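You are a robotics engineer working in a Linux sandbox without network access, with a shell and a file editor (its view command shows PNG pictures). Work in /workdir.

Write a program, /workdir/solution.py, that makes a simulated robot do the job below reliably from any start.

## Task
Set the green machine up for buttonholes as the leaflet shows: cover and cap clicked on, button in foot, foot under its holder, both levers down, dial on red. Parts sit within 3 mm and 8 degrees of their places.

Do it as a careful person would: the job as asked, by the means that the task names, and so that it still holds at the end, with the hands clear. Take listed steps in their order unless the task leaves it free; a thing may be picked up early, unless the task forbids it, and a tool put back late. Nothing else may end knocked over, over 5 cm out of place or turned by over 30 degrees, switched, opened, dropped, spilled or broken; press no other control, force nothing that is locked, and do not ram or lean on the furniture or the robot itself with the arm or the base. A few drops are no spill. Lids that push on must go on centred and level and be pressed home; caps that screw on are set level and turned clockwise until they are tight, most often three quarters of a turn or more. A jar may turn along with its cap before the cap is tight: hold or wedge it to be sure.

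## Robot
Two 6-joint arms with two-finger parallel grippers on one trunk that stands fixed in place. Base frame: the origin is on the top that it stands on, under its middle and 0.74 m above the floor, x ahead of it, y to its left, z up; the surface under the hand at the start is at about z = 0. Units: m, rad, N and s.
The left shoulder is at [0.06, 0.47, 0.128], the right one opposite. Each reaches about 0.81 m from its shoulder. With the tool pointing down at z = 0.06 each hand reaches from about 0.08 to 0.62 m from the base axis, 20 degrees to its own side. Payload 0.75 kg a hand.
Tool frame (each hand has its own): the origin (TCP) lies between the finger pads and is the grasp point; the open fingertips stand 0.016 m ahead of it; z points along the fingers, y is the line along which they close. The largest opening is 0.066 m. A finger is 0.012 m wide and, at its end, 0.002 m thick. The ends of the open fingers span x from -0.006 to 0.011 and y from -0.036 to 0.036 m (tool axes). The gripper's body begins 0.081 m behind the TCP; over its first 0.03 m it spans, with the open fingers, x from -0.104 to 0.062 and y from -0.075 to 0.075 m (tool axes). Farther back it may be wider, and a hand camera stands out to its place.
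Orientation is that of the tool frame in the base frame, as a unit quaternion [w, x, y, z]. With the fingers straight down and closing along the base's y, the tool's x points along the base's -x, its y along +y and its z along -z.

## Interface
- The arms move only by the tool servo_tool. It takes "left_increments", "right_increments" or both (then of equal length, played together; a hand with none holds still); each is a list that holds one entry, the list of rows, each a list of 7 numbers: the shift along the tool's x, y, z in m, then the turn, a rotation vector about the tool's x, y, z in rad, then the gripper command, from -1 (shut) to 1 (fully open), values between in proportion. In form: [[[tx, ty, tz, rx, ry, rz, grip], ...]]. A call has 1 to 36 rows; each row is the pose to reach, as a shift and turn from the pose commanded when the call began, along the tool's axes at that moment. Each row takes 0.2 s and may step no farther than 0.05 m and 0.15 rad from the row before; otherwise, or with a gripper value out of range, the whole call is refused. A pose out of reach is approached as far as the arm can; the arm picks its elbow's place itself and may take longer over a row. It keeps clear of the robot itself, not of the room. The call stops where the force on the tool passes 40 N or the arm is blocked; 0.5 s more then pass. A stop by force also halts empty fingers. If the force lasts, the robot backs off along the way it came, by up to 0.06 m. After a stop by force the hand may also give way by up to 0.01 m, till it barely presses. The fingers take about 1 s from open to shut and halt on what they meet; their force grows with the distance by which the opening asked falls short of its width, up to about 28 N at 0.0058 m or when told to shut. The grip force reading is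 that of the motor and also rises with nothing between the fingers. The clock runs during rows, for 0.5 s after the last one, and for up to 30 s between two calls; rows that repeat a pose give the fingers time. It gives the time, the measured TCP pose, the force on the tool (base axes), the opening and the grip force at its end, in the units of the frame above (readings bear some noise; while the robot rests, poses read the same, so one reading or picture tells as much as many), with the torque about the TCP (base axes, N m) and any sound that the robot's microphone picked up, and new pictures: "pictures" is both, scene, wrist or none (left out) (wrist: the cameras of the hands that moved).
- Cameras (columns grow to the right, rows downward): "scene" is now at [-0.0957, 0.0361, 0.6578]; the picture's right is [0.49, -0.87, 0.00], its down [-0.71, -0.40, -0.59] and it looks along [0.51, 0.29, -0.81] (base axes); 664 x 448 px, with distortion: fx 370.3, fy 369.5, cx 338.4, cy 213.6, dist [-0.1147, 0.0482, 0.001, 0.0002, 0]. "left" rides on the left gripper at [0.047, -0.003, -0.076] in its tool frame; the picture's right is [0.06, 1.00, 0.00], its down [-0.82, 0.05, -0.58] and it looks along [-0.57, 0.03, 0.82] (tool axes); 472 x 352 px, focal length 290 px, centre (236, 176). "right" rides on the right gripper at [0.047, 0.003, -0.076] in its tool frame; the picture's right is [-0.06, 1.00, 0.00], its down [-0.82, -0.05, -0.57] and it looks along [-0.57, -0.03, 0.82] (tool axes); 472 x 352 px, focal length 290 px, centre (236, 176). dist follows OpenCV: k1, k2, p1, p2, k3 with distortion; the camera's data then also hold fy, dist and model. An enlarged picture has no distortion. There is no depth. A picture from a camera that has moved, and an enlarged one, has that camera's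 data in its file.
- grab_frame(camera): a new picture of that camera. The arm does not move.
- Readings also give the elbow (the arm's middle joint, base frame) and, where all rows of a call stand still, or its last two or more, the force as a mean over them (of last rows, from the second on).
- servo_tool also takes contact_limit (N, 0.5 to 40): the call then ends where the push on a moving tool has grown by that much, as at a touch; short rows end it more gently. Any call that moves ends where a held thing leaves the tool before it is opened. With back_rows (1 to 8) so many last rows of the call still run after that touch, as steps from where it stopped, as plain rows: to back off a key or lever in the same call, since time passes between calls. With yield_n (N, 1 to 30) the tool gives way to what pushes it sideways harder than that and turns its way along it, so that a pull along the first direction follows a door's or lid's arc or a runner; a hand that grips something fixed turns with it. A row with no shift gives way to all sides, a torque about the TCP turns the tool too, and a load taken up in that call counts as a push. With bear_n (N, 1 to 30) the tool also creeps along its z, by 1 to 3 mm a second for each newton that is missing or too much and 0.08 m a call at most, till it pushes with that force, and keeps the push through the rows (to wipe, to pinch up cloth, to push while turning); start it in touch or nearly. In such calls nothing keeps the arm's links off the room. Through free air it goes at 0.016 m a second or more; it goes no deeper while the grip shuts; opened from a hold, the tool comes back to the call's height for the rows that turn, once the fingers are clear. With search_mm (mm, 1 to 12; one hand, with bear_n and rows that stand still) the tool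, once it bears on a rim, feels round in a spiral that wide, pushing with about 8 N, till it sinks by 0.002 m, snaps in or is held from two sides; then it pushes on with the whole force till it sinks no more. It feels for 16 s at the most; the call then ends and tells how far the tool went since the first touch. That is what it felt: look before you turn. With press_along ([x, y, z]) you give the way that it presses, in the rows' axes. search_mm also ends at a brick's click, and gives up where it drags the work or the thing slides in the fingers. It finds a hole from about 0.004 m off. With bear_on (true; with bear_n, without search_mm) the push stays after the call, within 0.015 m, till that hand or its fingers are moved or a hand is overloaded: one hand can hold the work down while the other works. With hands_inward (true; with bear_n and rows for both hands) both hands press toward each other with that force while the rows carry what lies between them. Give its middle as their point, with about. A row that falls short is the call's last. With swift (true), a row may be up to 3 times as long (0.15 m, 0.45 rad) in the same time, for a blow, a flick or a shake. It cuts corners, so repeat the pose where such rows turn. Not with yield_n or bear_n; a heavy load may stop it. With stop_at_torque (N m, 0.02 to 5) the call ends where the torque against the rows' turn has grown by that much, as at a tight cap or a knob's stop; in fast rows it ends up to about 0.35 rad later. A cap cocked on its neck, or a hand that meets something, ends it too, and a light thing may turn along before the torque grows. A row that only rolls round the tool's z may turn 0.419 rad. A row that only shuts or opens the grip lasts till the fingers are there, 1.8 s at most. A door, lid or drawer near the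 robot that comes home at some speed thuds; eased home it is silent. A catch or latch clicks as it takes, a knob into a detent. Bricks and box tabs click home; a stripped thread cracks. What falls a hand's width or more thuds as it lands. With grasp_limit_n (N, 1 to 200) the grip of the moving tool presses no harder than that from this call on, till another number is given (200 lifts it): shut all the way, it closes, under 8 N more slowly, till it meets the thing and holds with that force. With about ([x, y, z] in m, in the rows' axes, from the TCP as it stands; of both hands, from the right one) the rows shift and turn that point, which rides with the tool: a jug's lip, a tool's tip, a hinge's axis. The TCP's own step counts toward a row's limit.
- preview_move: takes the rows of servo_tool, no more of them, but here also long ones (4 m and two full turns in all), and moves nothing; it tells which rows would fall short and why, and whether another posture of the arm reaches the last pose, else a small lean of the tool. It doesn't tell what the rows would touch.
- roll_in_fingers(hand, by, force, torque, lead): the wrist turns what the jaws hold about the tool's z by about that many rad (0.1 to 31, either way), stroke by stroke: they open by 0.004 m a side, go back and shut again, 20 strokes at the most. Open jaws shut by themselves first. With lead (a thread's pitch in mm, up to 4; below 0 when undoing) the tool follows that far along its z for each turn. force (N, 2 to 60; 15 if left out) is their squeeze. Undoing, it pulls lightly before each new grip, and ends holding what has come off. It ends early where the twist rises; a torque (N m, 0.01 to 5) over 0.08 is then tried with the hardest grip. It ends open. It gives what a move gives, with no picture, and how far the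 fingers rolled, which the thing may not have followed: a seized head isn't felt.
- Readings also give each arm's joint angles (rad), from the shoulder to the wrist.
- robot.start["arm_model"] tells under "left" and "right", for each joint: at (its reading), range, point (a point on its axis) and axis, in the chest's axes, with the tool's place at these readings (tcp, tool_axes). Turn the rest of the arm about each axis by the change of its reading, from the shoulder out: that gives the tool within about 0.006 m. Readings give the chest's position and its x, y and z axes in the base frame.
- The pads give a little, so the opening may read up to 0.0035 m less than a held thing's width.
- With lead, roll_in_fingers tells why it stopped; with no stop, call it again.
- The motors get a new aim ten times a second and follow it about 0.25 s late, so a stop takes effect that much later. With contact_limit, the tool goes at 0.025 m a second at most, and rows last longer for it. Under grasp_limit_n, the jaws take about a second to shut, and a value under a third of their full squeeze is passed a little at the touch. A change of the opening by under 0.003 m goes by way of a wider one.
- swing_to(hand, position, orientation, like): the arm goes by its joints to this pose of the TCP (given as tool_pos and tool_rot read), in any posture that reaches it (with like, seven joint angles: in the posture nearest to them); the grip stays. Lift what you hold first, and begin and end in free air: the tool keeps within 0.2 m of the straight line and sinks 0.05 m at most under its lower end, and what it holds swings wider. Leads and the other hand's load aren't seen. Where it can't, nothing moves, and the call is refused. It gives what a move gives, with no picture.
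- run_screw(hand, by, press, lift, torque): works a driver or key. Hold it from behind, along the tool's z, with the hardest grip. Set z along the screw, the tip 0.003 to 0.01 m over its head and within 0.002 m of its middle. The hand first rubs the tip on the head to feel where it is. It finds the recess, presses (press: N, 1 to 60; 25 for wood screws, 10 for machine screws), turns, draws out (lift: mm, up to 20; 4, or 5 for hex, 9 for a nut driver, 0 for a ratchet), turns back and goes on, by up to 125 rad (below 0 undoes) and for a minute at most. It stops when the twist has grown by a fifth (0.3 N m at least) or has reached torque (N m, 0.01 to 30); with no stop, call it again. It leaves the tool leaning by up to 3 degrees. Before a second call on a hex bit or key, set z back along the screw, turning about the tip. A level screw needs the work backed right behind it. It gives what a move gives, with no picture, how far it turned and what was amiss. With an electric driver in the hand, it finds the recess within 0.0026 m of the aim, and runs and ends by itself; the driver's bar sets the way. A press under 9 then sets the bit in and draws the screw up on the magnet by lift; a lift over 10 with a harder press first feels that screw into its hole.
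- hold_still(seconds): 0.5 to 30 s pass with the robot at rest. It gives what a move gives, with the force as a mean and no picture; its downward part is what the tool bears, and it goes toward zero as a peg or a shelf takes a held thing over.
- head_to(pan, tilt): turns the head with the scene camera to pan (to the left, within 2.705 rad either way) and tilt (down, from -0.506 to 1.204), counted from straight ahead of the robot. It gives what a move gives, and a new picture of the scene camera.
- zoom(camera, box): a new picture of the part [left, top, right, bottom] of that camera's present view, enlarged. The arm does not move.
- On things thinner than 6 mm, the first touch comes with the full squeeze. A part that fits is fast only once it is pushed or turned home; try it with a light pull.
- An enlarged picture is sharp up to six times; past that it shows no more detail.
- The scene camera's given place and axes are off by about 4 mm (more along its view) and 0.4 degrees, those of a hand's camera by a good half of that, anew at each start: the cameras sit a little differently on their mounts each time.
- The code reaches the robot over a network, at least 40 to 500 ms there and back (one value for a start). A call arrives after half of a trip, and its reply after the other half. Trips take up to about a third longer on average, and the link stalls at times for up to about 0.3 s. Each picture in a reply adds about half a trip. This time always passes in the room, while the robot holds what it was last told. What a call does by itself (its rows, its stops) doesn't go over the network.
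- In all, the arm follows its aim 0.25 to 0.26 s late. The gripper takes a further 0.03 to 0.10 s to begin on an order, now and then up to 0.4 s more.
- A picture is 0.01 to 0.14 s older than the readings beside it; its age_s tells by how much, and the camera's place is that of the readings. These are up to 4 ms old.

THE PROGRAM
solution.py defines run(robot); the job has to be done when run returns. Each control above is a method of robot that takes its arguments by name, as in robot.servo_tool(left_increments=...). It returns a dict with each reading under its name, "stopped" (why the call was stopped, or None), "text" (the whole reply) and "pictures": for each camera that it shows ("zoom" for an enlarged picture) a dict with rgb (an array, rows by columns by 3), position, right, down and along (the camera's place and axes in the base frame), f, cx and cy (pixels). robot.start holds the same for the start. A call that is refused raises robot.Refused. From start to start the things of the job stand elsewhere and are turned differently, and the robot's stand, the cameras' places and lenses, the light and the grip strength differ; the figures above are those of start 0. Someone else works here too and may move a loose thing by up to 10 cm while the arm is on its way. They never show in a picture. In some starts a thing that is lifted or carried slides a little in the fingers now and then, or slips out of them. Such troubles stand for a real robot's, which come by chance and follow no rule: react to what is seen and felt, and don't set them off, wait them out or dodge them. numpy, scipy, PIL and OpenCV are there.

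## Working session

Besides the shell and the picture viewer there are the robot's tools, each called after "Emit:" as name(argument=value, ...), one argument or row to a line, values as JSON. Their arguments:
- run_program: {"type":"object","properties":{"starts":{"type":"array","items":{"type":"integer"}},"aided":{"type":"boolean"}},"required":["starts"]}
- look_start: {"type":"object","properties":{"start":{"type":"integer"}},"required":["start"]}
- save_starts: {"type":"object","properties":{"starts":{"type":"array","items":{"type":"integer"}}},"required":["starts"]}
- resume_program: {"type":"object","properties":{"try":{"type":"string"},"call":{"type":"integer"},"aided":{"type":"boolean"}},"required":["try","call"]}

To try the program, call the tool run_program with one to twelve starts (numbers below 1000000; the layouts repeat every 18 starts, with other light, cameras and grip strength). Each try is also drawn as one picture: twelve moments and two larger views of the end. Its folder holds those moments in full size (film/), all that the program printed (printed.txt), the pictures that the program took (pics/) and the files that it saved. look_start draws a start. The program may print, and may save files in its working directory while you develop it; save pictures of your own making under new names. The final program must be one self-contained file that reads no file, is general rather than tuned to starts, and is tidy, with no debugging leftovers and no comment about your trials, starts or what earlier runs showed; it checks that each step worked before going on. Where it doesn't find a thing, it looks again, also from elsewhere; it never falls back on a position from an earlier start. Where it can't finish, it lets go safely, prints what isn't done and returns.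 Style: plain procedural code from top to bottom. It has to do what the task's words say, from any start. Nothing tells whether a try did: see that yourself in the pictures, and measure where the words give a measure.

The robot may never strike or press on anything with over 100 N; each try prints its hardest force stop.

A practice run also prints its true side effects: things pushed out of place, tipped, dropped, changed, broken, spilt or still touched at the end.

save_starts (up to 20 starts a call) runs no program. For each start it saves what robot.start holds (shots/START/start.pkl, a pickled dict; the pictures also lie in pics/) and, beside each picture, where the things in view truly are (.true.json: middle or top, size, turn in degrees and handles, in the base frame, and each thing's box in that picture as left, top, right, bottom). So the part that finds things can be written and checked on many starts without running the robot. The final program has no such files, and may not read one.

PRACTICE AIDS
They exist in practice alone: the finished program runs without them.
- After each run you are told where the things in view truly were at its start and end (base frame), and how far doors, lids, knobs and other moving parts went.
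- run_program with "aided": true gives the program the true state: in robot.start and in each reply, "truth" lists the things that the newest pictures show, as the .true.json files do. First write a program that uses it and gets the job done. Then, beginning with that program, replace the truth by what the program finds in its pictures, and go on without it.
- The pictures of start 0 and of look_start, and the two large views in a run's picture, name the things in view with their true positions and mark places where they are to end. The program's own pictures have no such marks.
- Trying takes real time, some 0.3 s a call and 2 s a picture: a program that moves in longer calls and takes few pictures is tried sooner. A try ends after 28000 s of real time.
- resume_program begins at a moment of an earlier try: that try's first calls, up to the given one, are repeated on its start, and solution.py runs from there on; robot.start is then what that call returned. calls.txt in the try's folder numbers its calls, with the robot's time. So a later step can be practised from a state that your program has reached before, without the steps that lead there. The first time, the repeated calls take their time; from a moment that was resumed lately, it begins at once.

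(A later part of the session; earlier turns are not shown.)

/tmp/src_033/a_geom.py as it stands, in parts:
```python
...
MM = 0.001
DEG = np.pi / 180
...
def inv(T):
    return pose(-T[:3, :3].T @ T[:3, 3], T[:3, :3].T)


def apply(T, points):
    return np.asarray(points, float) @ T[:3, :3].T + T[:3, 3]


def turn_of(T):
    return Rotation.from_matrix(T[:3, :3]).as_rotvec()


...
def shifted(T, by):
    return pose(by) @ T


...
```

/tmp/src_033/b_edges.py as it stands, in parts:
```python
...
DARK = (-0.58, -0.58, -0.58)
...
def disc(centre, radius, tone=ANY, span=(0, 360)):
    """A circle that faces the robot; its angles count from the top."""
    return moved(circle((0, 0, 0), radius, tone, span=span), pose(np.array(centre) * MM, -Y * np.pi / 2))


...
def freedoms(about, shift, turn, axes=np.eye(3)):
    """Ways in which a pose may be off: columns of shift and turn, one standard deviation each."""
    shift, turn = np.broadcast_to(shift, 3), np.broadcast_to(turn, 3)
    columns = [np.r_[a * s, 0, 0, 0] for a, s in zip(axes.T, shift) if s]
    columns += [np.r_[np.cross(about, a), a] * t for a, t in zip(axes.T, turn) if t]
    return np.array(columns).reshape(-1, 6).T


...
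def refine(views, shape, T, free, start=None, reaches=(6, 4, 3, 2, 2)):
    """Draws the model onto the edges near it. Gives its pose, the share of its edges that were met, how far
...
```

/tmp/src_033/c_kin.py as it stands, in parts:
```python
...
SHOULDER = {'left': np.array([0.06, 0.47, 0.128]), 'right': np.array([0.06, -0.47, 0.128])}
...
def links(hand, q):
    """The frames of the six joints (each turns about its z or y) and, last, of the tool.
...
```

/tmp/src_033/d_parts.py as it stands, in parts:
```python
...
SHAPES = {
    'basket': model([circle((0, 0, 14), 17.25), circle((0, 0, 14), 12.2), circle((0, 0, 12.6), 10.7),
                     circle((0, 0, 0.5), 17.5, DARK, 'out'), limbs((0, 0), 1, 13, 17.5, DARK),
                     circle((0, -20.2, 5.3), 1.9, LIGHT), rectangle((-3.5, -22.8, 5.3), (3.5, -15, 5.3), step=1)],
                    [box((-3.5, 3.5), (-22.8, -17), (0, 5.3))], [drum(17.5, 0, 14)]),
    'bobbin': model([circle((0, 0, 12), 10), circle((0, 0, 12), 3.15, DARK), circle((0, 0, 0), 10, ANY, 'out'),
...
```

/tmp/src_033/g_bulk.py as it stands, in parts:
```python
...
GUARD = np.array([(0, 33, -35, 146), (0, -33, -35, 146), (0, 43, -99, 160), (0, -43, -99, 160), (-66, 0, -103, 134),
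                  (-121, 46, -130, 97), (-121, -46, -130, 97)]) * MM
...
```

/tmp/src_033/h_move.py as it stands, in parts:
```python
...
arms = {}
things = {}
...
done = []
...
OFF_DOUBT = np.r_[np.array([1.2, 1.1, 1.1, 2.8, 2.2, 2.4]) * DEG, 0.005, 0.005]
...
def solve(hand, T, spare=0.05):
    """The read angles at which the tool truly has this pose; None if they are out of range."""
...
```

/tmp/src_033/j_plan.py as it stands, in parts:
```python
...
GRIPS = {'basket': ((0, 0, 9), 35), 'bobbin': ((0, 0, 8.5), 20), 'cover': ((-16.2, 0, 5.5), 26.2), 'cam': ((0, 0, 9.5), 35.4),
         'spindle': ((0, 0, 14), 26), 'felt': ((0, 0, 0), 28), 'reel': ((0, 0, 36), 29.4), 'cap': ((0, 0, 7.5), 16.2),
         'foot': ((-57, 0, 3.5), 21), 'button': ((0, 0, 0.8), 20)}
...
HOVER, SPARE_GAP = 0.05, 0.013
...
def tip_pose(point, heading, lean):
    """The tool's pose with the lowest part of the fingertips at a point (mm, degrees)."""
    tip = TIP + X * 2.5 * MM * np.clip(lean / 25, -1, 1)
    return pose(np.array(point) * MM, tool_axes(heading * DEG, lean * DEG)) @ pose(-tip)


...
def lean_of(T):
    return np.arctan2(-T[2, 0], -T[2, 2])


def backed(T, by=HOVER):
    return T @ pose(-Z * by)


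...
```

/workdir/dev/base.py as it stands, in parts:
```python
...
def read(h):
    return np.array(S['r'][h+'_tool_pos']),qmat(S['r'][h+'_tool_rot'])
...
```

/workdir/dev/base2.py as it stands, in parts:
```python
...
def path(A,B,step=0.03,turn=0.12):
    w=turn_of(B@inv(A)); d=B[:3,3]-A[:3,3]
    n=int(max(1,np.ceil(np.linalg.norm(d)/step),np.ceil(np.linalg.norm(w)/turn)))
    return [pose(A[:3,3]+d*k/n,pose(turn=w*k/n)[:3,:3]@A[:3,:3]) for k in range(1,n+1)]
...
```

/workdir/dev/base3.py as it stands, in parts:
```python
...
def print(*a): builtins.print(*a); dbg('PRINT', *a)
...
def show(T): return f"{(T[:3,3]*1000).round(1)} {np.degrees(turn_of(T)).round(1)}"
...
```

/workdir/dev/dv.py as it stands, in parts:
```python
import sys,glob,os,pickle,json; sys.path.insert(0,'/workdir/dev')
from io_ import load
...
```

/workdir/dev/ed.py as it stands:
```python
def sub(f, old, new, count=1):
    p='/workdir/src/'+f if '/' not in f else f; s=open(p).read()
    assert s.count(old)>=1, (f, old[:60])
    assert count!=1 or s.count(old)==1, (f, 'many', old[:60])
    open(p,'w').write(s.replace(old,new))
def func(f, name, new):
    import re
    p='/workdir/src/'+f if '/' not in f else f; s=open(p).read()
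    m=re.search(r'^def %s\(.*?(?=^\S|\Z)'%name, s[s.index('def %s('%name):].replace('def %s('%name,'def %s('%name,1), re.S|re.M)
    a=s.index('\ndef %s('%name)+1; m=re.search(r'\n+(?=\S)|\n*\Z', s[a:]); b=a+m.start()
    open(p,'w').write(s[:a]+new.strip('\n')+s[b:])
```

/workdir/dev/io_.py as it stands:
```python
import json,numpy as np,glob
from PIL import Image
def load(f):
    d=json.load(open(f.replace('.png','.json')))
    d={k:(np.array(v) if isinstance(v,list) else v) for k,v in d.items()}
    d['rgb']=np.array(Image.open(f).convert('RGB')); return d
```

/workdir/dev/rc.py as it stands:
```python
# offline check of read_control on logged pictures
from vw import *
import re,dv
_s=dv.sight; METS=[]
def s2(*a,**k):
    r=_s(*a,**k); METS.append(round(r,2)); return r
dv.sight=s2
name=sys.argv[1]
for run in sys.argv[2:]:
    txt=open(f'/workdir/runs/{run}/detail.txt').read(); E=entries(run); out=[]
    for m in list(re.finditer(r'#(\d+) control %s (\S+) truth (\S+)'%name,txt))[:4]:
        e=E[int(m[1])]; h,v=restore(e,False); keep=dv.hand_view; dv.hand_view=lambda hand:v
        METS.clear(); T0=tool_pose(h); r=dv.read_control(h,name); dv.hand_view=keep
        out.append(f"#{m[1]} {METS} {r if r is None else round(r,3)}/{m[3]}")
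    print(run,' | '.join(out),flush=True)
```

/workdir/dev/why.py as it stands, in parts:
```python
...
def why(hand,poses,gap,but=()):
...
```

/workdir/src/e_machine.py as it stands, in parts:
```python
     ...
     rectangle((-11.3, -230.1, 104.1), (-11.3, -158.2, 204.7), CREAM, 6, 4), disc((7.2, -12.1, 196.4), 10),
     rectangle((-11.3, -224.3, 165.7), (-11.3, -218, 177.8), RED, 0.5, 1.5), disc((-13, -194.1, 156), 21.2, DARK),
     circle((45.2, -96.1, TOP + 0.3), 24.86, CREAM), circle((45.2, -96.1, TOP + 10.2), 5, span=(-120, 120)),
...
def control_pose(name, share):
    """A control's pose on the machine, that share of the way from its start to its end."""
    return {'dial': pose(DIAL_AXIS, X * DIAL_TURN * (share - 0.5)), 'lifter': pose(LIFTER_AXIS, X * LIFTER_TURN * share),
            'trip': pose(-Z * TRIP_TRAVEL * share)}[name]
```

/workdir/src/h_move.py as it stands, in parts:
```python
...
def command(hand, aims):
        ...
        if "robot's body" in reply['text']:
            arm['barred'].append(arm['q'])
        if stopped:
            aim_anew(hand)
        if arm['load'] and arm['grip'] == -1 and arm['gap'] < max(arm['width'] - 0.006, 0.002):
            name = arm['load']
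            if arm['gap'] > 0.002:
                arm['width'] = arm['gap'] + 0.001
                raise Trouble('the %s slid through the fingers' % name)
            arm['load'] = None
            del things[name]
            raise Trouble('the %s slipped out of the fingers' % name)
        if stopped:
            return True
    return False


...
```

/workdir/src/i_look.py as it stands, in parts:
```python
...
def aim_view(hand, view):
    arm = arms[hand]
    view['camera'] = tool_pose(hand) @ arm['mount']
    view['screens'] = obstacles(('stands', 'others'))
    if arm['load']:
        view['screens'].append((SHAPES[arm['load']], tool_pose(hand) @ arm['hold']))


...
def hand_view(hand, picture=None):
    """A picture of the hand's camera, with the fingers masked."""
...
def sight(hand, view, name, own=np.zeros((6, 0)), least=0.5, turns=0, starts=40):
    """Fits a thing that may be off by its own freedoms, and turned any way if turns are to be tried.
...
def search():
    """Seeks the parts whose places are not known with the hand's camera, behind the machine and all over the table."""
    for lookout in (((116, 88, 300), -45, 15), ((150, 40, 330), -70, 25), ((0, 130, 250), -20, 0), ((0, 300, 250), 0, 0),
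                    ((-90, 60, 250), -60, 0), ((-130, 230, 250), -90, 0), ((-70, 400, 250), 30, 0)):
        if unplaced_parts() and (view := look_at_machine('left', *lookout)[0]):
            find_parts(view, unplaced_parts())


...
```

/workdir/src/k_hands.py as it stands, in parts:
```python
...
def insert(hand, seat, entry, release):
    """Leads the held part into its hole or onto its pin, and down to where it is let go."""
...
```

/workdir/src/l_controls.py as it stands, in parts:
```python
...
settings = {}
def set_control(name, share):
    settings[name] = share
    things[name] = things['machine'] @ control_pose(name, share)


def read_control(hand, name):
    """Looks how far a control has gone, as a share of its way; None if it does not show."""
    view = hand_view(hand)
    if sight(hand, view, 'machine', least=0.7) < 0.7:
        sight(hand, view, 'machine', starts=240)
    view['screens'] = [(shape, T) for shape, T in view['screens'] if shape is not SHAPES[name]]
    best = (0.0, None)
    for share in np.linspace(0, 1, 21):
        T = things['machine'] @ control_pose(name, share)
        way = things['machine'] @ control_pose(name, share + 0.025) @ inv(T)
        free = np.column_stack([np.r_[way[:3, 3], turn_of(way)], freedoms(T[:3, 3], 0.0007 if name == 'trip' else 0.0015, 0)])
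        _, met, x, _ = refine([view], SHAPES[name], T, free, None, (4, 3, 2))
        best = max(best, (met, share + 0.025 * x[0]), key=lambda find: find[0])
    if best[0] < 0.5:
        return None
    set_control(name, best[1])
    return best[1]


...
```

View /workdir/pics/m.png

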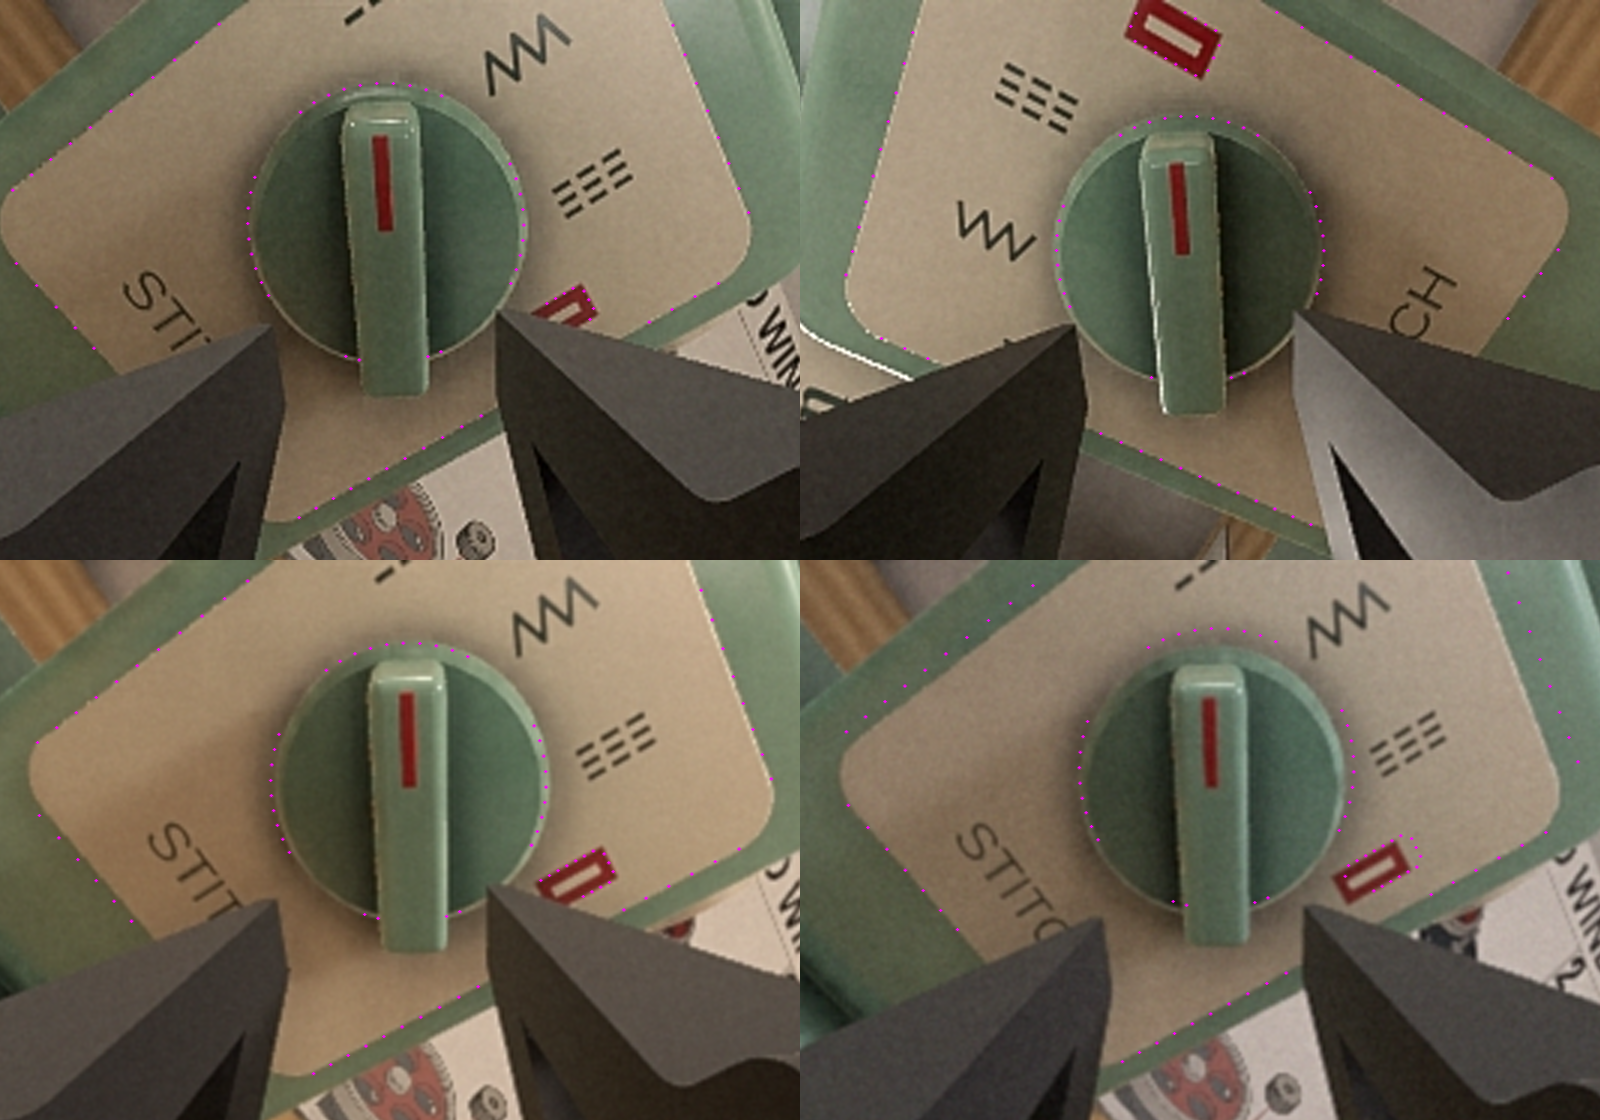

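```bash
cd /workdir/dev; cat > /tmp/e3.py <<'E'
import sys; sys.path.insert(0,'/workdir/dev')
from ed import *
sub('e_machine.py',''' disc((-13, -194.1, 156), 21.2, DARK),''','')
func('l_controls.py','read_control','''
def control_share(view, name):
    """How well a control shows in a view, and how far it has gone as a share of its way."""
    view = {**view, 'screens': [(shape, T) for shape, T in view['screens'] if shape is not SHAPES[name]]}
    best = (0.0, None)
    for share in np.linspace(0, 1, 21):
        T = things['machine'] @ control_pose(name, share)
        way = things['machine'] @ control_pose(name, share + 0.025) @ inv(T)
        free = np.column_stack([np.r_[way[:3, 3], turn_of(way)], freedoms(T[:3, 3], 0.0007 if name == 'trip' else 0.0015, 0)])
        _, met, x, _ = refine([view], SHAPES[name], T, free, None, (4, 3, 2))
        best = max(best, (met, share + 0.025 * x[0]), key=lambda find: find[0])
    return best


def read_control(hand, name):
    """Looks how far a control has gone; None if it does not show. Then the hand may be farther off than was thought."""
    view, arm = hand_view(hand), arms[hand]
    before = dict(arm)
    machine_met = sight(hand, view, 'machine')
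    met, share = control_share(view, name)
    if met < 0.5:
        after = dict(arm)
        arm.update(before, doubt=before['doubt'] + np.diag((0.5 * OFF_DOUBT) ** 2))
        aim_view(hand, view)
        if sight(hand, view, 'machine', least=machine_met + 0.05, starts=240) < machine_met + 0.05:
            arm.update(after)
            return None
        met, share = control_share(view, name)
    if met < 0.5:
        return None
    set_control(name, share)
    return share
''')
sub('l_controls.py','''    read_control(hand, name)
    if name == 'trip':''','''    if (read_control(hand, name) or 0) > 0.96 and name == 'dial' and goal == 1:
        return settings[name]
    if name == 'trip':''')
E
python /tmp/e3.py; python rc.py dial 033_start26 033_start24 033_start20 033_start19 033_start22 030_start27 030_start7; grep -h "control .* None" ../runs/03[03]*/detail.txt | awk '{print $3}' | sort | uniq -c; grep -h "sight machine" ../runs/033_start26/detail.txt | tail -62 | head -18
```

```text
033_start26 #105 [0.54, 0.98] -0.002/-60.0 | #106 [0.53] 1.007/60.0 | #107 [0.45] 0.985/60.0 | #108 [0.54] 1.006/60.0
033_start24 #93 [0.91] -0.009/-60.0 | #94 [0.55] 1.023/60.0 | #95 [0.96] 0.998/60.0 | #96 [0.64] 1.006/60.0
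033_start20 #107 [0.94] -0.006/-60.0 | #108 [0.52] 0.999/60.0
033_start19 #94 [0.87] -0.005/-60.0 | #95 [0.61] 0.997/60.0
033_start22 #101 [0.97] -0.007/-60.0 | #102 [0.67] 0.999/60.0
030_start27 #89 [0.92] -0.006/-60.0 | #90 [0.6] 0.997/60.0
030_start7 #113 [0.94] -0.005/-60.0 | #114 [0.6] 1.004/60.0
     42 dial
      1 lifter
  #78 sight machine 0.72 tool [ 0.1 -0.5  0.6] 0.2 
  #87 sight machine 0.91 tool [-1.4  1.1  0.9] 0.3 
  #88 sight machine 0.78 tool [-0.1 -0.1  0.2] 0.1 
  #89 sight machine 0.60 tool [-0.2 -0.3 -0.2] 0.1 
  #90 sight machine 0.63 tool [-0.1  0.  -0. ] 0.0 
  #91 sight machine 0.59 tool [-0.   0.1 -0. ] 0.1 
  #92 sight machine 0.68 tool [ 0.1 -0.2  0. ] 0.1 
  #93 sight machine 0.72 tool [-0.9  0.3 -4. ] 0.5 
  #94 sight machine 0.69 tool [ 0.5 -0.5  0.6] 0.4 
  #98 sight machine 0.00 tool [0. 0. 0.] 0.0 
  #99 sight machine 0.53 tool [0.3 0.4 0. ] 0.1 
  #100 sight machine 0.49 tool [0. 0. 0.] 0.0 
  #101 sight machine 0.49 tool [0. 0. 0.] 0.0 
  #102 sight machine 0.00 tool [0. 0. 0.] 0.0 
  #103 sight machine 0.49 tool [0. 0. 0.] 0.0 
  #104 sight machine 0.62 tool [-1.2  0.6 -0.3] 0.3 
  #105 sight machine 0.54 tool [-1.  -3.2 -4.7] 1.4 
  #106 sight machine 0.47 tool [0. 0. 0.] 0.0 
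```

```bash
cd /workdir/dev; python - <<'E'
from ed import *
sub('l_controls.py'," and name == 'dial' and goal == 1:"," and name == 'dial':")
E
cat why.py; cat > why4.py <<'E'
# python why4.py RUN step name : why no grip, from the logged state
from why import *
def why3(hand,poses,gap,but):
    w=why(hand,poses,gap,but)
    if w[1]=='ik': return 'ik'
    if w[3]=='arm':
        q=solve(hand,poses[w[2]],.1); g=(np.linalg.norm(apply(links(hand, q)[-1], GUARD[:, :3]) - SHOULDER[hand] + 0.09 * Z, axis=1) - GUARD[:, 3]).min()-.01
        if abs(g-w[0])<1e-6: return f'{w[0]*1000:.0f}guard{w[2]}'
    return f'{w[0]*1000:.0f}{w[1][:4]}{w[2]}'
run,step,name=sys.argv[1:4]
e=next(e for e in pickle.load(open(f'/workdir/runs/{run}/log.pkl','rb')) if e['kind']=='step' and e['name']==step)
arms.update(e['arms']); things.clear(); things.update(e['things']); done[:]=e['done']
print(show(things[name]),show(things['stands']),np.degrees(arms['left']['off'][:6]),arms['left']['off'][6:]*1000,arms['left']['barred'])
point,width=GRIPS[name]
for heading in range(0,360,20):
    row=[]
    for lean in (-50,-38,-25,-12,0,15,30,45):
        g=things[name]@tip_pose(point,heading,lean)
        row.append(why3('left',[g,backed(g,.02),backed(g),shifted(g,.03*Z)],width*MM+SPARE_GAP,[name]))
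    print(heading,' '.join(f'{r:10}' for r in row))
E
python why4.py 033_start32 cap cap
```

```text
from pl import *
def why(hand,poses,gap,but=()):
    out=(1,)
    for k,T in enumerate(poses):
        q=solve(hand,T,0.1)
        if q is None or q[2]<.5: return (-.099,'ik',k,joints_for(hand,T))
        balls=np.vstack([BODY,finger_balls(gap)]); need=np.r_[np.clip(0.14*(0.01-balls[:,2]),0,0.01),0.01]
        for n,P in things.items():
            if n in but: continue
            r=room_at(hand,q,balls,[(SHAPES[n],P)],-0.007)-need; i=r.argmin()
            out=min(out,(r[i],n,k,tuple((balls[i,:3]*1000).round().tolist()) if i<len(balls) else 'arm'))
    return out
if __name__=='__main__':
  for s in (0,3,9,11,16,6):
    setup(s)
    for n in GRIPS:
        if n!='button': things[n]=seat_of(n)
    print('start',s,show(inv(things['machine'])@things['leaflet']))
    for lean in (-55,-45,-35,-25,-15,15,25,35,45):
        row=[]
        for heading in range(60,150,10):
            T=seat_of('button')@tip_pose(GRIPS['button'][0],heading if lean<0 else heading-180,lean)
            w=why('left',[shifted(T,np.array(b)*MM) for b in ((0,0,3.5),(0,15,28))],0.024,['button','foot'])
            row.append(f'{w[0]*1000:4.0f}{w[1][:2]}')
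        print(lean,' '.join(row))
  gap=.024
  for side in (-1,1):
    for hand,heading in (('left',-8),('right',8)):
        hold=pose(np.array([2,-40,10.2])*MM,facing(90*side-8,heading,3))@pose(-TIP-Y*side*-gap/2)
        P=[things['machine']@control_pose('lifter',s)@hold for s in (0,.5,1)]
        print(side,hand,why(hand,P,gap,['lifter']),P[0][:3,:3].round(1).tolist(),(P[0][:3,3]*1000).round())
[ 29.69 352.85   0.  ] [0. 0. 0.] [ 0.66 -3.31  0.  ] [0. 0. 0.] [ 0.913  0.392 -0.775 -2.043 -0.449  0.662] [-5.22   0.905] []
0 -78guard0  -79guard0  -78guard0  -76guard0  -72guard0  -66guard0  -60guard0  -54guard0 
20 -98guard0  -91guard0  -82guard0  -76guard0  -69guard0  -59guard0  -49guard0  -40guard0 
40 ik         ik         -84guard0  -70guard0  -61guard0  -49guard0  -38guard0  ik        
60 ik         ik         ik         -62guard0  -53stan0   ik         ik         ik        
80 ik         ik         ik         ik         ik         ik         ik         ik        
100 ik         ik         ik         -62guard0  -49guard0  -38guard0  ik         ik        
120 -112guard0 ik         -79guard0  -65guard0  -59guard0  -50guard0  -41guard0  ik        
140 ik         ik         -75guard0  -70guard0  -67guard0  -62guard0  -55guard0  -48guard0 
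160 -66guard0  -67guard0  -69guard0  -70guard0  -71guard0  -71guard0  -69guard0  -65guard0 
180 -50guard0  -55guard0  -60guard0  -65guard0  -70guard0  -75guard0  -78guard0  -79guard0 
200 -34guard0  -41guard0  -49guard0  -56guard0  -64guard0  -73guard0  -81guard0  -93guard0 
220 -19guard0  -27guard0  -36guard0  -45guard0  -54guard0  -66guard0  ik         ik        
240 -8bask0    -15guard0  -24guard0  -34guard0  -43guard0  -55guard1  ik         ik        
260 -8bask0    -6guard0   -15guard0  -24guard0  -32guard0  -43guard1  ik         ik        
280 -8guard0   -16guard0  -25guard0  -34guard0  -42guard0  -52guard0  ik         ik        
300 -24guard0  -31guard0  -39guard0  -46guard0  -53guard0  -61guard0  ik         ik        
320 -42guard0  -47guard0  -54guard0  -59guard0  -63guard0  -67guard0  -75guard0  ik        
340 -61guard0  -64guard0  -68guard0  -70guard0  -70guard0  -69guard0  -68guard0  -67guard0 
```

```bash
cd /workdir/dev; cat rb4.py; ls ../runs | tail -20 | head -9; cat t_prev.py; head -c 1500 ../runs/032_start*/printed.txt; grep -n "body" ../runs/030_start32/detail.txt | head -3 | cut -c1-420
```

```text
from dv import *
from scipy.optimize import least_squares
np.set_printoptions(suppress=True,precision=0,linewidth=220)
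B,OK=pickle.load(open('/tmp/rb3.pkl','rb')); B=np.unique(B.round(4),axis=0); Q,bad=pickle.load(open('/tmp/rb.pkl','rb'))
B=np.vstack([B,bad]); print(len(B))
def fr(Q):
    T=np.array([links('left',q)[-1] for q in Q]); T[:,:3,3]-=[.06,.47,0]; return T
T=fr(B)
def model(x,k,m,T):
    H=x[:4*k].reshape(k,4); Bs=x[4*k:].reshape(m,2); out=[]
    for h in H:
        for s in (1,-1):
            P=T[:,:3,:3]@(h[:3]*[1,s,1])+T[:,:3,3]
            out+= [np.linalg.norm(P-[0,0,b[0]],axis=1)-h[3]-b[1] for b in Bs]
    return np.array(out)
rng=np.random.default_rng(0)
for k,m in ((4,1),(5,1),(4,2),(5,2)):
    best=None
    for it in range(6):
        G=np.array([(0,33,-35,48),(0,43,-99,62),(-66,0,-103,36),(-60,0,-150,50),(0,0,-200,50)])[:k]*MM+rng.normal(0,.012,(k,4))
        x0=np.r_[G.ravel(),np.array([(0.038,0.098),(0.12,0.07)])[:m].ravel()]
        def res(x):
            e=model(x,k,m,T).min(0); return np.r_[np.where(e>0,e*2,e),0.01*(x-x0)]
        r=least_squares(res,x0,loss='soft_l1',f_scale=.005,max_nfev=60)
        if best is None or r.cost<best.cost: best=r
    M=model(best.x,k,m,T); e=M.min(0); a=M.argmin(0)
    print(k,m,np.percentile(e,[0,2,10,50,90,98,100])*1000,e[-5:]*1000); print(best.x[:4*k].reshape(k,4)*1000,np.bincount(a//(2*m))); print(best.x[4*k:].reshape(m,2)*1000,np.bincount(a%m),flush=True)
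030_start32
030_start33
030_start34
030_start35
030_start7
032_start2
032_start3
032_start7
033_start19
def run(given):
  try:
    start_up(given)
    rng = np.random.default_rng(int(abs(arms['left']['q'][0]) * 1000))
    hand = 'left'; q0 = arms[hand]['q']; out = []
    start = inv(links(hand, q0)[-1])
    while len(out) < 450:
        a = rng.uniform(-1.6, 0.4); z = rng.choice([rng.uniform(0.01, 0.06), rng.uniform(0.01, 0.16)]); grip = rng.choice([-0.2, 0.5])
        R = tool_axes(a + rng.uniform(-2.4, 2.4) + np.pi * 0, rng.uniform(-45, 30) * DEG) if rng.random() < 0.5 else tool_axes(rng.uniform(-np.pi, np.pi), rng.uniform(-45, 30) * DEG)
        Ts = [pose((0.06 + r * np.cos(a), 0.47 + r * np.sin(a), z), R) for r in np.linspace(0.24, 0.085, 32)]
        qs = [solve(hand, T, 0.02) for T in Ts]
        if qs[0] is None: continue
        n = next((i for i, q in enumerate(qs) if q is None or (i and np.abs(q - qs[i - 1]).max() > 0.4)), 32)
        qs = [q0 + (qs[0] - q0) * s for s in (0.25, 0.5, 0.75)] + qs[:n]
        rows = []; before = np.zeros(3)
        for q in qs:
            step = start @ links(hand, q)[-1]; v = turn_of(step); w = v - 2 * np.pi * unit(v)
            before = v if np.linalg.norm(v - before) < np.linalg.norm(w - before) else w
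            rows.append([*step[:3, 3].tolist(), *before.tolist(), float(grip)])
        try: text = robot.preview_move(left_increments=[rows])['text']
        except robot.Refused as e: text = 'REFUSED ' + str(e)
        out.append((np.array(qs), text, grip))
    pickle.dump(out, open('prev.pkl', 'wb'))
  except Exception: dbg(traceback.format_exc())
==> ../runs/032_start2/printed.txt <==

==> ../runs/032_start3/printed.txt <==

==> ../runs/032_start7/printed.txt <==
79:    ! 404.3 left hand out of reach, approached as far as the arm can: row 10 (row 10: the arm would meet the robot's body; short by 0.012 m and 0.0 rad)
81:    ! 418.4 left hand out of reach, approached as far as the arm can: row 23 (row 23: the arm would meet the robot's body; short by 0.004 m and 0.017 rad)
88:    ! 491.5 left hand out of reach, approached as far as the arm can: row 24 (row 24: the arm would meet the robot's body; short by 0.007 m and 0.0 rad)
```

```bash
cd /workdir/dev; cat > /tmp/o.py <<'E'
import sys; sys.path.insert(0,'/workdir/dev')
from dv import *
B,OK=pickle.load(open('/tmp/rb3.pkl','rb')); B=np.unique(B.round(4),axis=0)
def g(q): return (np.linalg.norm(apply(links('left', q)[-1], GUARD[:, :3]) - SHOULDER['left'] + 0.09 * Z, axis=1) - GUARD[:, 3])
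G=np.array([g(q) for q in B])*1000; e=G.min(1); print(len(e),np.percentile(e,[0,2,10,25,50,75,90,98,100]).round(1))
for k in range(len(GUARD)):
    m=G.argmin(1)==k
    if m.any(): print(k,m.sum(),np.percentile(e[m],[0,10,50,90,100]).round(1))
T=np.array([links('left',q)[-1] for q in B]); low=(T[:,2,3]<0.04)&(np.array([lean_of(t) for t in T])<-20*DEG)
print('low leaning',low.sum(),np.percentile(e[low],[0,2,10,25,50,75,90,98,100]).round(1))
E
python /tmp/o.py
```

```text
1284 [-28.8 -19.5 -13.9  -9.2  -4.4   0.2   7.9  20.4  41.1]
0 453 [-23.2 -12.7  -3.2  11.9  41.1]
1 461 [-25.9 -13.9  -4.5   8.1  39.4]
2 116 [-19.7 -12.9  -5.    1.1  13. ]
3 151 [-23.3 -14.2  -6.    1.3  20.7]
4 36 [-14.4 -10.2  -2.2  20.9  27.2]
5 31 [-24.1 -18.6  -8.3  -0.6   5.4]
6 36 [-28.8 -19.3  -8.6  -0.5   5.5]
low leaning 242 [-28.8 -18.9 -14.8 -11.5  -6.9  -3.5  -0.6   2.5   3.5]
```

```bash
cd /workdir/dev; grep -l -E "left the tool|slid through" ../runs/*/detail.txt; cat > /tmp/o.py <<'E'
import sys; sys.path.insert(0,'/workdir/dev')
from dv import *
import glob
for f in sorted(glob.glob('/workdir/runs/0[23]*/detail.txt')):
    t=open(f).read()
    if 'left the tool' not in t and 'slid through' not in t: continue
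    try: L=pickle.load(open(f.replace('detail.txt','log.pkl'),'rb'))
    except Exception: continue
    step=None
    for i,e in enumerate(L):
        if e['kind']=='step': step=e['name']
        if e['kind']=='cmd' and 'left the tool' in (e.get('text') or ''):
            h=e['hand']; print(f.split('/')[-2],step,h,'from',(links(h,e['q0'])[-1][:3,3]*1000).round(),'at',(links(h,e['q'])[-1][:3,3]*1000).round(),'rows',len(e['aims']),e['stopped'][:40])
E
python /tmp/o.py; echo; echo "slides:"; grep -H " feel " ../runs/028*/detail.txt ../runs/030*/detail.txt ../runs/033*/detail.txt | python -c "
import sys,re,numpy as np
for l in sys.stdin:
    m=re.search(r'feel (\S+) gap (\S+) d \[(.*?)\] \[(.*?)\]',l); d=np.array(m[3].split(),float); r=np.array(m[4].split(),float)
    if np.linalg.norm(d)>3.3 or np.linalg.norm(r)>5: print(l[8:175].replace('/detail.txt:','').rstrip())"
```

```text
../runs/019_start1/detail.txt
../runs/033_start7/detail.txt

slides:
028_start11  #92 feel 0.68 gap 19.8 d [-1.3 -0.1  3.9] [ 0.2 -1.  -0.2] at [371.6  33.5  72.6] yaw0 tilt1.1 truth [372.6  34.8] z74 yaw0 tilt1
028_start12  #59 feel 0.73 gap 26.4 d [-1.7  0.1  1.5] [ -0.4 -25.3   0. ] at [193.7 -28.   25.8] yaw90 tilt25.6 truth [194.4 -28.1] z25 yaw98 tilt0
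028_start13  #92 feel 0.73 gap 20.0 d [-4.  -0.3  3.6] [ 0.3 -5.1 -0.1] at [372.5  36.3  67.3] yaw0 tilt5.6 truth [374.3  37.7] z73 yaw0 tilt1
028_start13  #99 feel 0.68 gap 18.6 d [4.1 0.  4.1] [ 0.  11.5  0.1] at [378.8 276.4  42.3] yaw-80 tilt11.3 truth [378.3 272.7] z45 yaw13 tilt1
028_start3  #20 feel 0.76 gap 19.1 d [ 1.7 -0.3  3.1] [ 3.  15.2 -2.7] at [301.8  32.7  73.9] yaw139 tilt15.2 truth [298.9  32.5] z74 yaw80 tilt2
028_start4  #14 feel 0.90 gap 19.0 d [ 1.1 -0.4  2. ] [ 3.7  9.9 -4. ] at [344.8  80.7  97.6] yaw171 tilt9.5 truth [342.8  79.7] z99 yaw-9 tilt1
028_start6  #74 feel 0.76 gap 19.9 d [-1.4 -0.   3.8] [ 0.1 -1.3 -0.2] at [376.9  25.8  73.2] yaw-0 tilt1.2 truth [377.5  27.4] z75 yaw0 tilt1
028_start6  #75 feel 0.71 gap 19.9 d [ 0.9  0.1 -3.2] [-0.3  0.9  0.2] at [372.6  25.5  76.5] yaw-0 tilt0.9 truth [374.5  27.4] z75 yaw0 tilt1
028_start6  #76 feel 0.80 gap 19.9 d [-0.9 -0.   3.2] [ 0.1 -0.9 -0.2] at [378.1  27.5  71.4] yaw0 tilt0.6 truth [378.5  29.4] z73 yaw0 tilt0
028_start8  #68 feel 0.72 gap 14.9 d [-0.3  1.1  0.7] [-0.8 -7.9 -0. ] at [160.8 341.2  28.6] yaw0 tilt8.0 truth [158.2 339.8] z30 yaw89 tilt0
030_start18  #42 feel 0.64 gap 24.6 d [-0.9 -0.6  3.3] [0.6 0.3 0.1] at [ 319.7 -174.4  254.7] yaw-150 tilt0.7 truth [ 319.  -174.9] z256 yaw119 tilt1
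030_start21  #46 feel 0.58 gap 24.4 d [-1.4 -0.4  3.4] [ 0.4 -0.3  0.1] at [191.8 -25.7  27.3] yaw60 tilt0.7 truth [191.6 -26.2] z31 yaw160 tilt1
030_start27  #13 feel 0.84 gap 19.0 d [ 0.4 -0.1  0.4] [-3.2 -0.2  4.6] at [150.7 172.7  27.7] yaw-44 tilt1.5 truth [151.7 171. ] z28 yaw-104 tilt1
030_start33  #36 feel 0.71 gap 27.0 d [-0.3 -0.4  3.9] [-0.2  4.4 -0.3] at [265.4 453.   24.6] yaw24 tilt3.3 truth [266.4 454. ] z24 yaw24 tilt5
030_start33  #37 feel 0.75 gap 27.0 d [-1.4 -0.5  3.3] [0.  4.1 0.3] at [220.6 150.1  28.5] yaw-90 tilt4.4 truth [222.4 151. ] z29 yaw-90 tilt6
030_start33  #71 feel 0.52 gap 24.5 d [-0.4  0.2  4.1] [-0.5  1.6 -0.1] at [189.7 -26.2  31.8] yaw-0 tilt1.1 truth [189.4 -26. ] z35 yaw-86 tilt1
030_start34  #65 feel 0.73 gap 13.9 d [9.8 0.  4.1] [0.4 1.6 0. ] at [173.6 -29.5  31.6] yaw0 tilt1.0 truth [172.3 -30.2] z31 yaw91 tilt1
030_start35  #23 feel 0.86 gap 19.0 d [1.  0.1 0.6] [ 3.4 -0.1 -4.8] at [409.3 428.8  30.1] yaw123 tilt0.8 truth [409.9 429.1] z31 yaw-177 tilt1
030_start35  #97 feel 0.72 gap 20.0 d [-1.2 -0.5  3.9] [ 0.7 -0.7 -0.5] at [375.1  35.3  70.9] yaw1 tilt1.1 truth [374.9  36.1] z72 yaw0 tilt1
030_start7  #55 feel 0.66 gap 26.4 d [-3.3  0.1  0. ] [-0.  -0.4 -0. ] at [ 310.1 -172.9  332.9] yaw-151 tilt0.4 truth [ 312.8 -171.8] z333 yaw-161 tilt1
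033_start21  #47 feel 0.63 gap 24.4 d [-2.3  0.4  4.9] [-0.1 -0.3 -0. ] at [191.3 -27.3  28.5] yaw60 tilt0.6 truth [191.7 -27.2] z34 yaw160 tilt0
033_start21  #54 feel 0.59 gap 26.6 d [-0.7 -0.4  5.5] [-0.   2.9  0. ] at [194.1 -28.2  22.8] yaw0 tilt2.3 truth [194.7 -28.2] z27 yaw5 tilt1
033_start23  #25 feel 0.77 gap 27.0 d [ 0.5 -0.   1.6] [0.2 5.1 1.1] at [223.1 209.   30.1] yaw-2 tilt4.3 truth [222.1 208.3] z28 yaw-1 tilt4
033_start24  #20 feel 0.75 gap 26.9 d [-4.   0.7 -0.6] [-0.3 -0.9 -0.1] at [296.5  34.   73.8] yaw-0 tilt0.9 truth [299.2  33.8] z74 yaw-1 tilt3
033_start26  #42 feel 0.57 gap 24.8 d [-2.1 -0.6  5.3] [-0.  -0.4  0. ] at [192.7 -24.   29.1] yaw119 tilt1.5 truth [194.7 -26.1] z35 yaw-38 tilt1
033_start26  #53 feel 0.70 gap 26.5 d [-4.  -0.4 -1.5] [ 0.1 -0.9  0. ] at [191.3 -25.9  14.4] yaw179 tilt1.1 truth [190.7 -28.1] z14 yaw-171 tilt2
033_start26  #75 feel 0.79 gap 14.9 d [-0.3 -0.4  3.4] [-0.1  0.6 -0.1] at [191.5 -25.5  26.8] yaw150 tilt0.1 truth [191.7 -29.1] z30 yaw-132 tilt1
033_start26  #90 feel 0.73 gap 19.9 d [-2.   0.1  3. ] [-0.1 -0.5  0.1] at [377.1  36.1  70.2] yaw-1 tilt0.8 truth [377.7  37.9] z72 yaw0 tilt1
033_start26  #97 feel 0.50 gap 18.5 d [-1.1  1.9  3.6] [-5.  15.5  5.3] at [357.3 264.9  37.5] yaw77 tilt14.6 truth [354.7 264.9] z41 yaw-6 tilt1
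033_start26  #98 feel 0.78 gap 18.5 d [-0.1 -0.   0.1] [ 1.9 -0.2 -5. ] at [426.8  52.6 100.8] yaw-33 tilt0.2 truth [430.7  49.9] z103 yaw-122 tilt16
033_start32  #46 feel 0.70 gap 34.3 d [-0.6 -0.2 -0.7] [-4.  -1.4  6.2] at [306.7 -27.7 268.6] yaw-7 tilt1.3 truth [306.5 -30.9] z267 yaw-8 tilt2
033_start32  #79 feel 0.71 gap 26.4 d [-1.4  0.1  3. ] [-0.4 -0.4 -0. ] at [416.7 345.2  43.8] yaw0 tilt0.9 truth [417.5 343.1] z46 yaw2 tilt2
033_start33  #48 feel 0.53 gap 24.5 d [-23.    2.7  36.1] [-0.6 -2.3 -0.1] at [ 310.1 -184.5  214. ] yaw105 tilt2.6 truth [ 314.4 -177.9] z253 yaw19 tilt3
033_start33  #79 feel 0.72 gap 28.8 d [-0.5  0.5  4.6] [0.1 1.5 0. ] at [ 349.3 -166.3  321.2] yaw-150 tilt7.8 truth [ 355.4 -164.9] z324 yaw51 tilt1
033_start7  #43 feel 0.53 gap 24.5 d [-20.2  -0.5  43.3] [ 0.5  0.5 -0. ] at [ 308.3 -159.   208.1] yaw120 tilt0.3 truth [ 308.9 -163.8] z255 yaw148 tilt1
```

```bash
cd /workdir/runs; grep -H -B3 -A4 -E "left the tool|slipped" 019_start1/detail.txt 028_start7/detail.txt | cut -c1-210; grep -h -B2 -A2 "thud" */detail.txt | cut -c1-170 | head -50; ls 033_start7 033_start7/film; sed -n 170,184p 033_start7/calls.txt | cut -c1-150
```

```text
019_start1/detail.txt-    ! None taken
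019_start1/detail.txt-  #76 feel 0.74 gap 19.8 d [0.4 0.2 0.3] [-0.1 -0.4 -0. ] at [145.9  78.6  26.4] yaw-99 tilt1.2 truth [145.5  76.3] z25 yaw-99 tilt1
019_start1/detail.txt-  took foot ('left', True) lean -42
019_start1/detail.txt:    ! 830.5 stopped in row 8 (left hand): the held thing left the tool; the commanded pose is now the measured one
019_start1/detail.txt:PRINT foot: the foot slipped out of the fingers
019_start1/detail.txt-  find [('button', [410.0, 268.0, 14.0]), ('foot', [144.0, 76.0, 0.0])]
019_start1/detail.txt-    ! None taken
019_start1/detail.txt-  #77 sight foot 0.67 tool [ 0.3 -0.  -0.1] 0.1 at [143.3  75.8   0. ] -100 truth [142.5  74.3] z0 yaw-100 tilt0
019_start1/detail.txt-    ! None taken
--
028_start7/detail.txt-  #36 sight spindle 0.59 tool [ 0.1  0.  -0.2] 0.1 at [425.9 477.    0. ] 0 truth [425.8 478.2] z0 yaw28 tilt0
028_start7/detail.txt-  #37 feel 0.76 gap 24.5 d [0.6 0.1 0.4] [-0.4  0.9 -0. ] at [424.5 476.   29.6] yaw-0 tilt0.7 truth [424.8 476.2] z30 yaw28 tilt1
028_start7/detail.txt-  took spindle ('left', False) lean -12
028_start7/detail.txt:PRINT spindle: the spindle slipped out of the fingers
028_start7/detail.txt-  find [('spindle', None)]
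028_start7/detail.txt-  #38 sight machine 0.00 tool [0. 0. 0.] 0.0 
028_start7/detail.txt-  find [('spindle', None)]
028_start7/detail.txt-  #39 sight machine 0.66 tool [ 0.2 -0.   0.5] 0.2 
  down [1.2 0.  1.5] tilt 1.9
  release [-1.3  2.8 -2.2] tilt 0.3
    ! 538.6 heard: thud
  #50 sight machine 0.77 tool [-0.   0.2  0.3] 0.2 
  #50 seat spindle mets [0.77, 0.55, 0.31] [-0.3  2.5 -0.1] [-2.4 -0.6 -0. ] seat [ 351.  -159.9  224. ] truth [ 378.4 -348.9] z-15 yaw13 tilt99
--
  down [2.  1.6 2.9] tilt 1.9
  release [-0.  -0.1 -2.5] tilt 0.2
    ! 556.0 heard: thud
  #45 sight machine 0.67 tool [0.2 0.1 0. ] 0.1 
  #45 seat spindle mets [0.67, 0.55, 0.51] [ 0.3  2.9 -0.1] [-2.5  0.5  0. ] seat [ 348.6 -151.2  224. ] truth [ 513.9 -192.8] z-11 yaw-158 tilt99
033_start7:
calls.txt
detail.txt
film
film.png
log.pkl
pics
printed.txt
solution.py

033_start7/film:
00_0s.png
01_70s.png
02_108s.png
03_162s.png
04_222s.png
05_299s.png
06_397s.png
07_543s.png
08_714s.png
09_771s.png
10_860s.png
11_912s.png
170 352.5 s grab_frame
171 356.5 s servo_tool
172 357.7 s servo_tool
173 359.1 s servo_tool
174 360.5 s servo_tool
175 361.7 s servo_tool
176 363.1 s servo_tool
177 364.8 s servo_tool
178 366.3 s servo_tool
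179 367.9 s servo_tool
180 370.3 s servo_tool
181 371.1 s swing_to
182 375.4 s servo_tool
183 376.5 s head_to
184 376.7 s zoom
```

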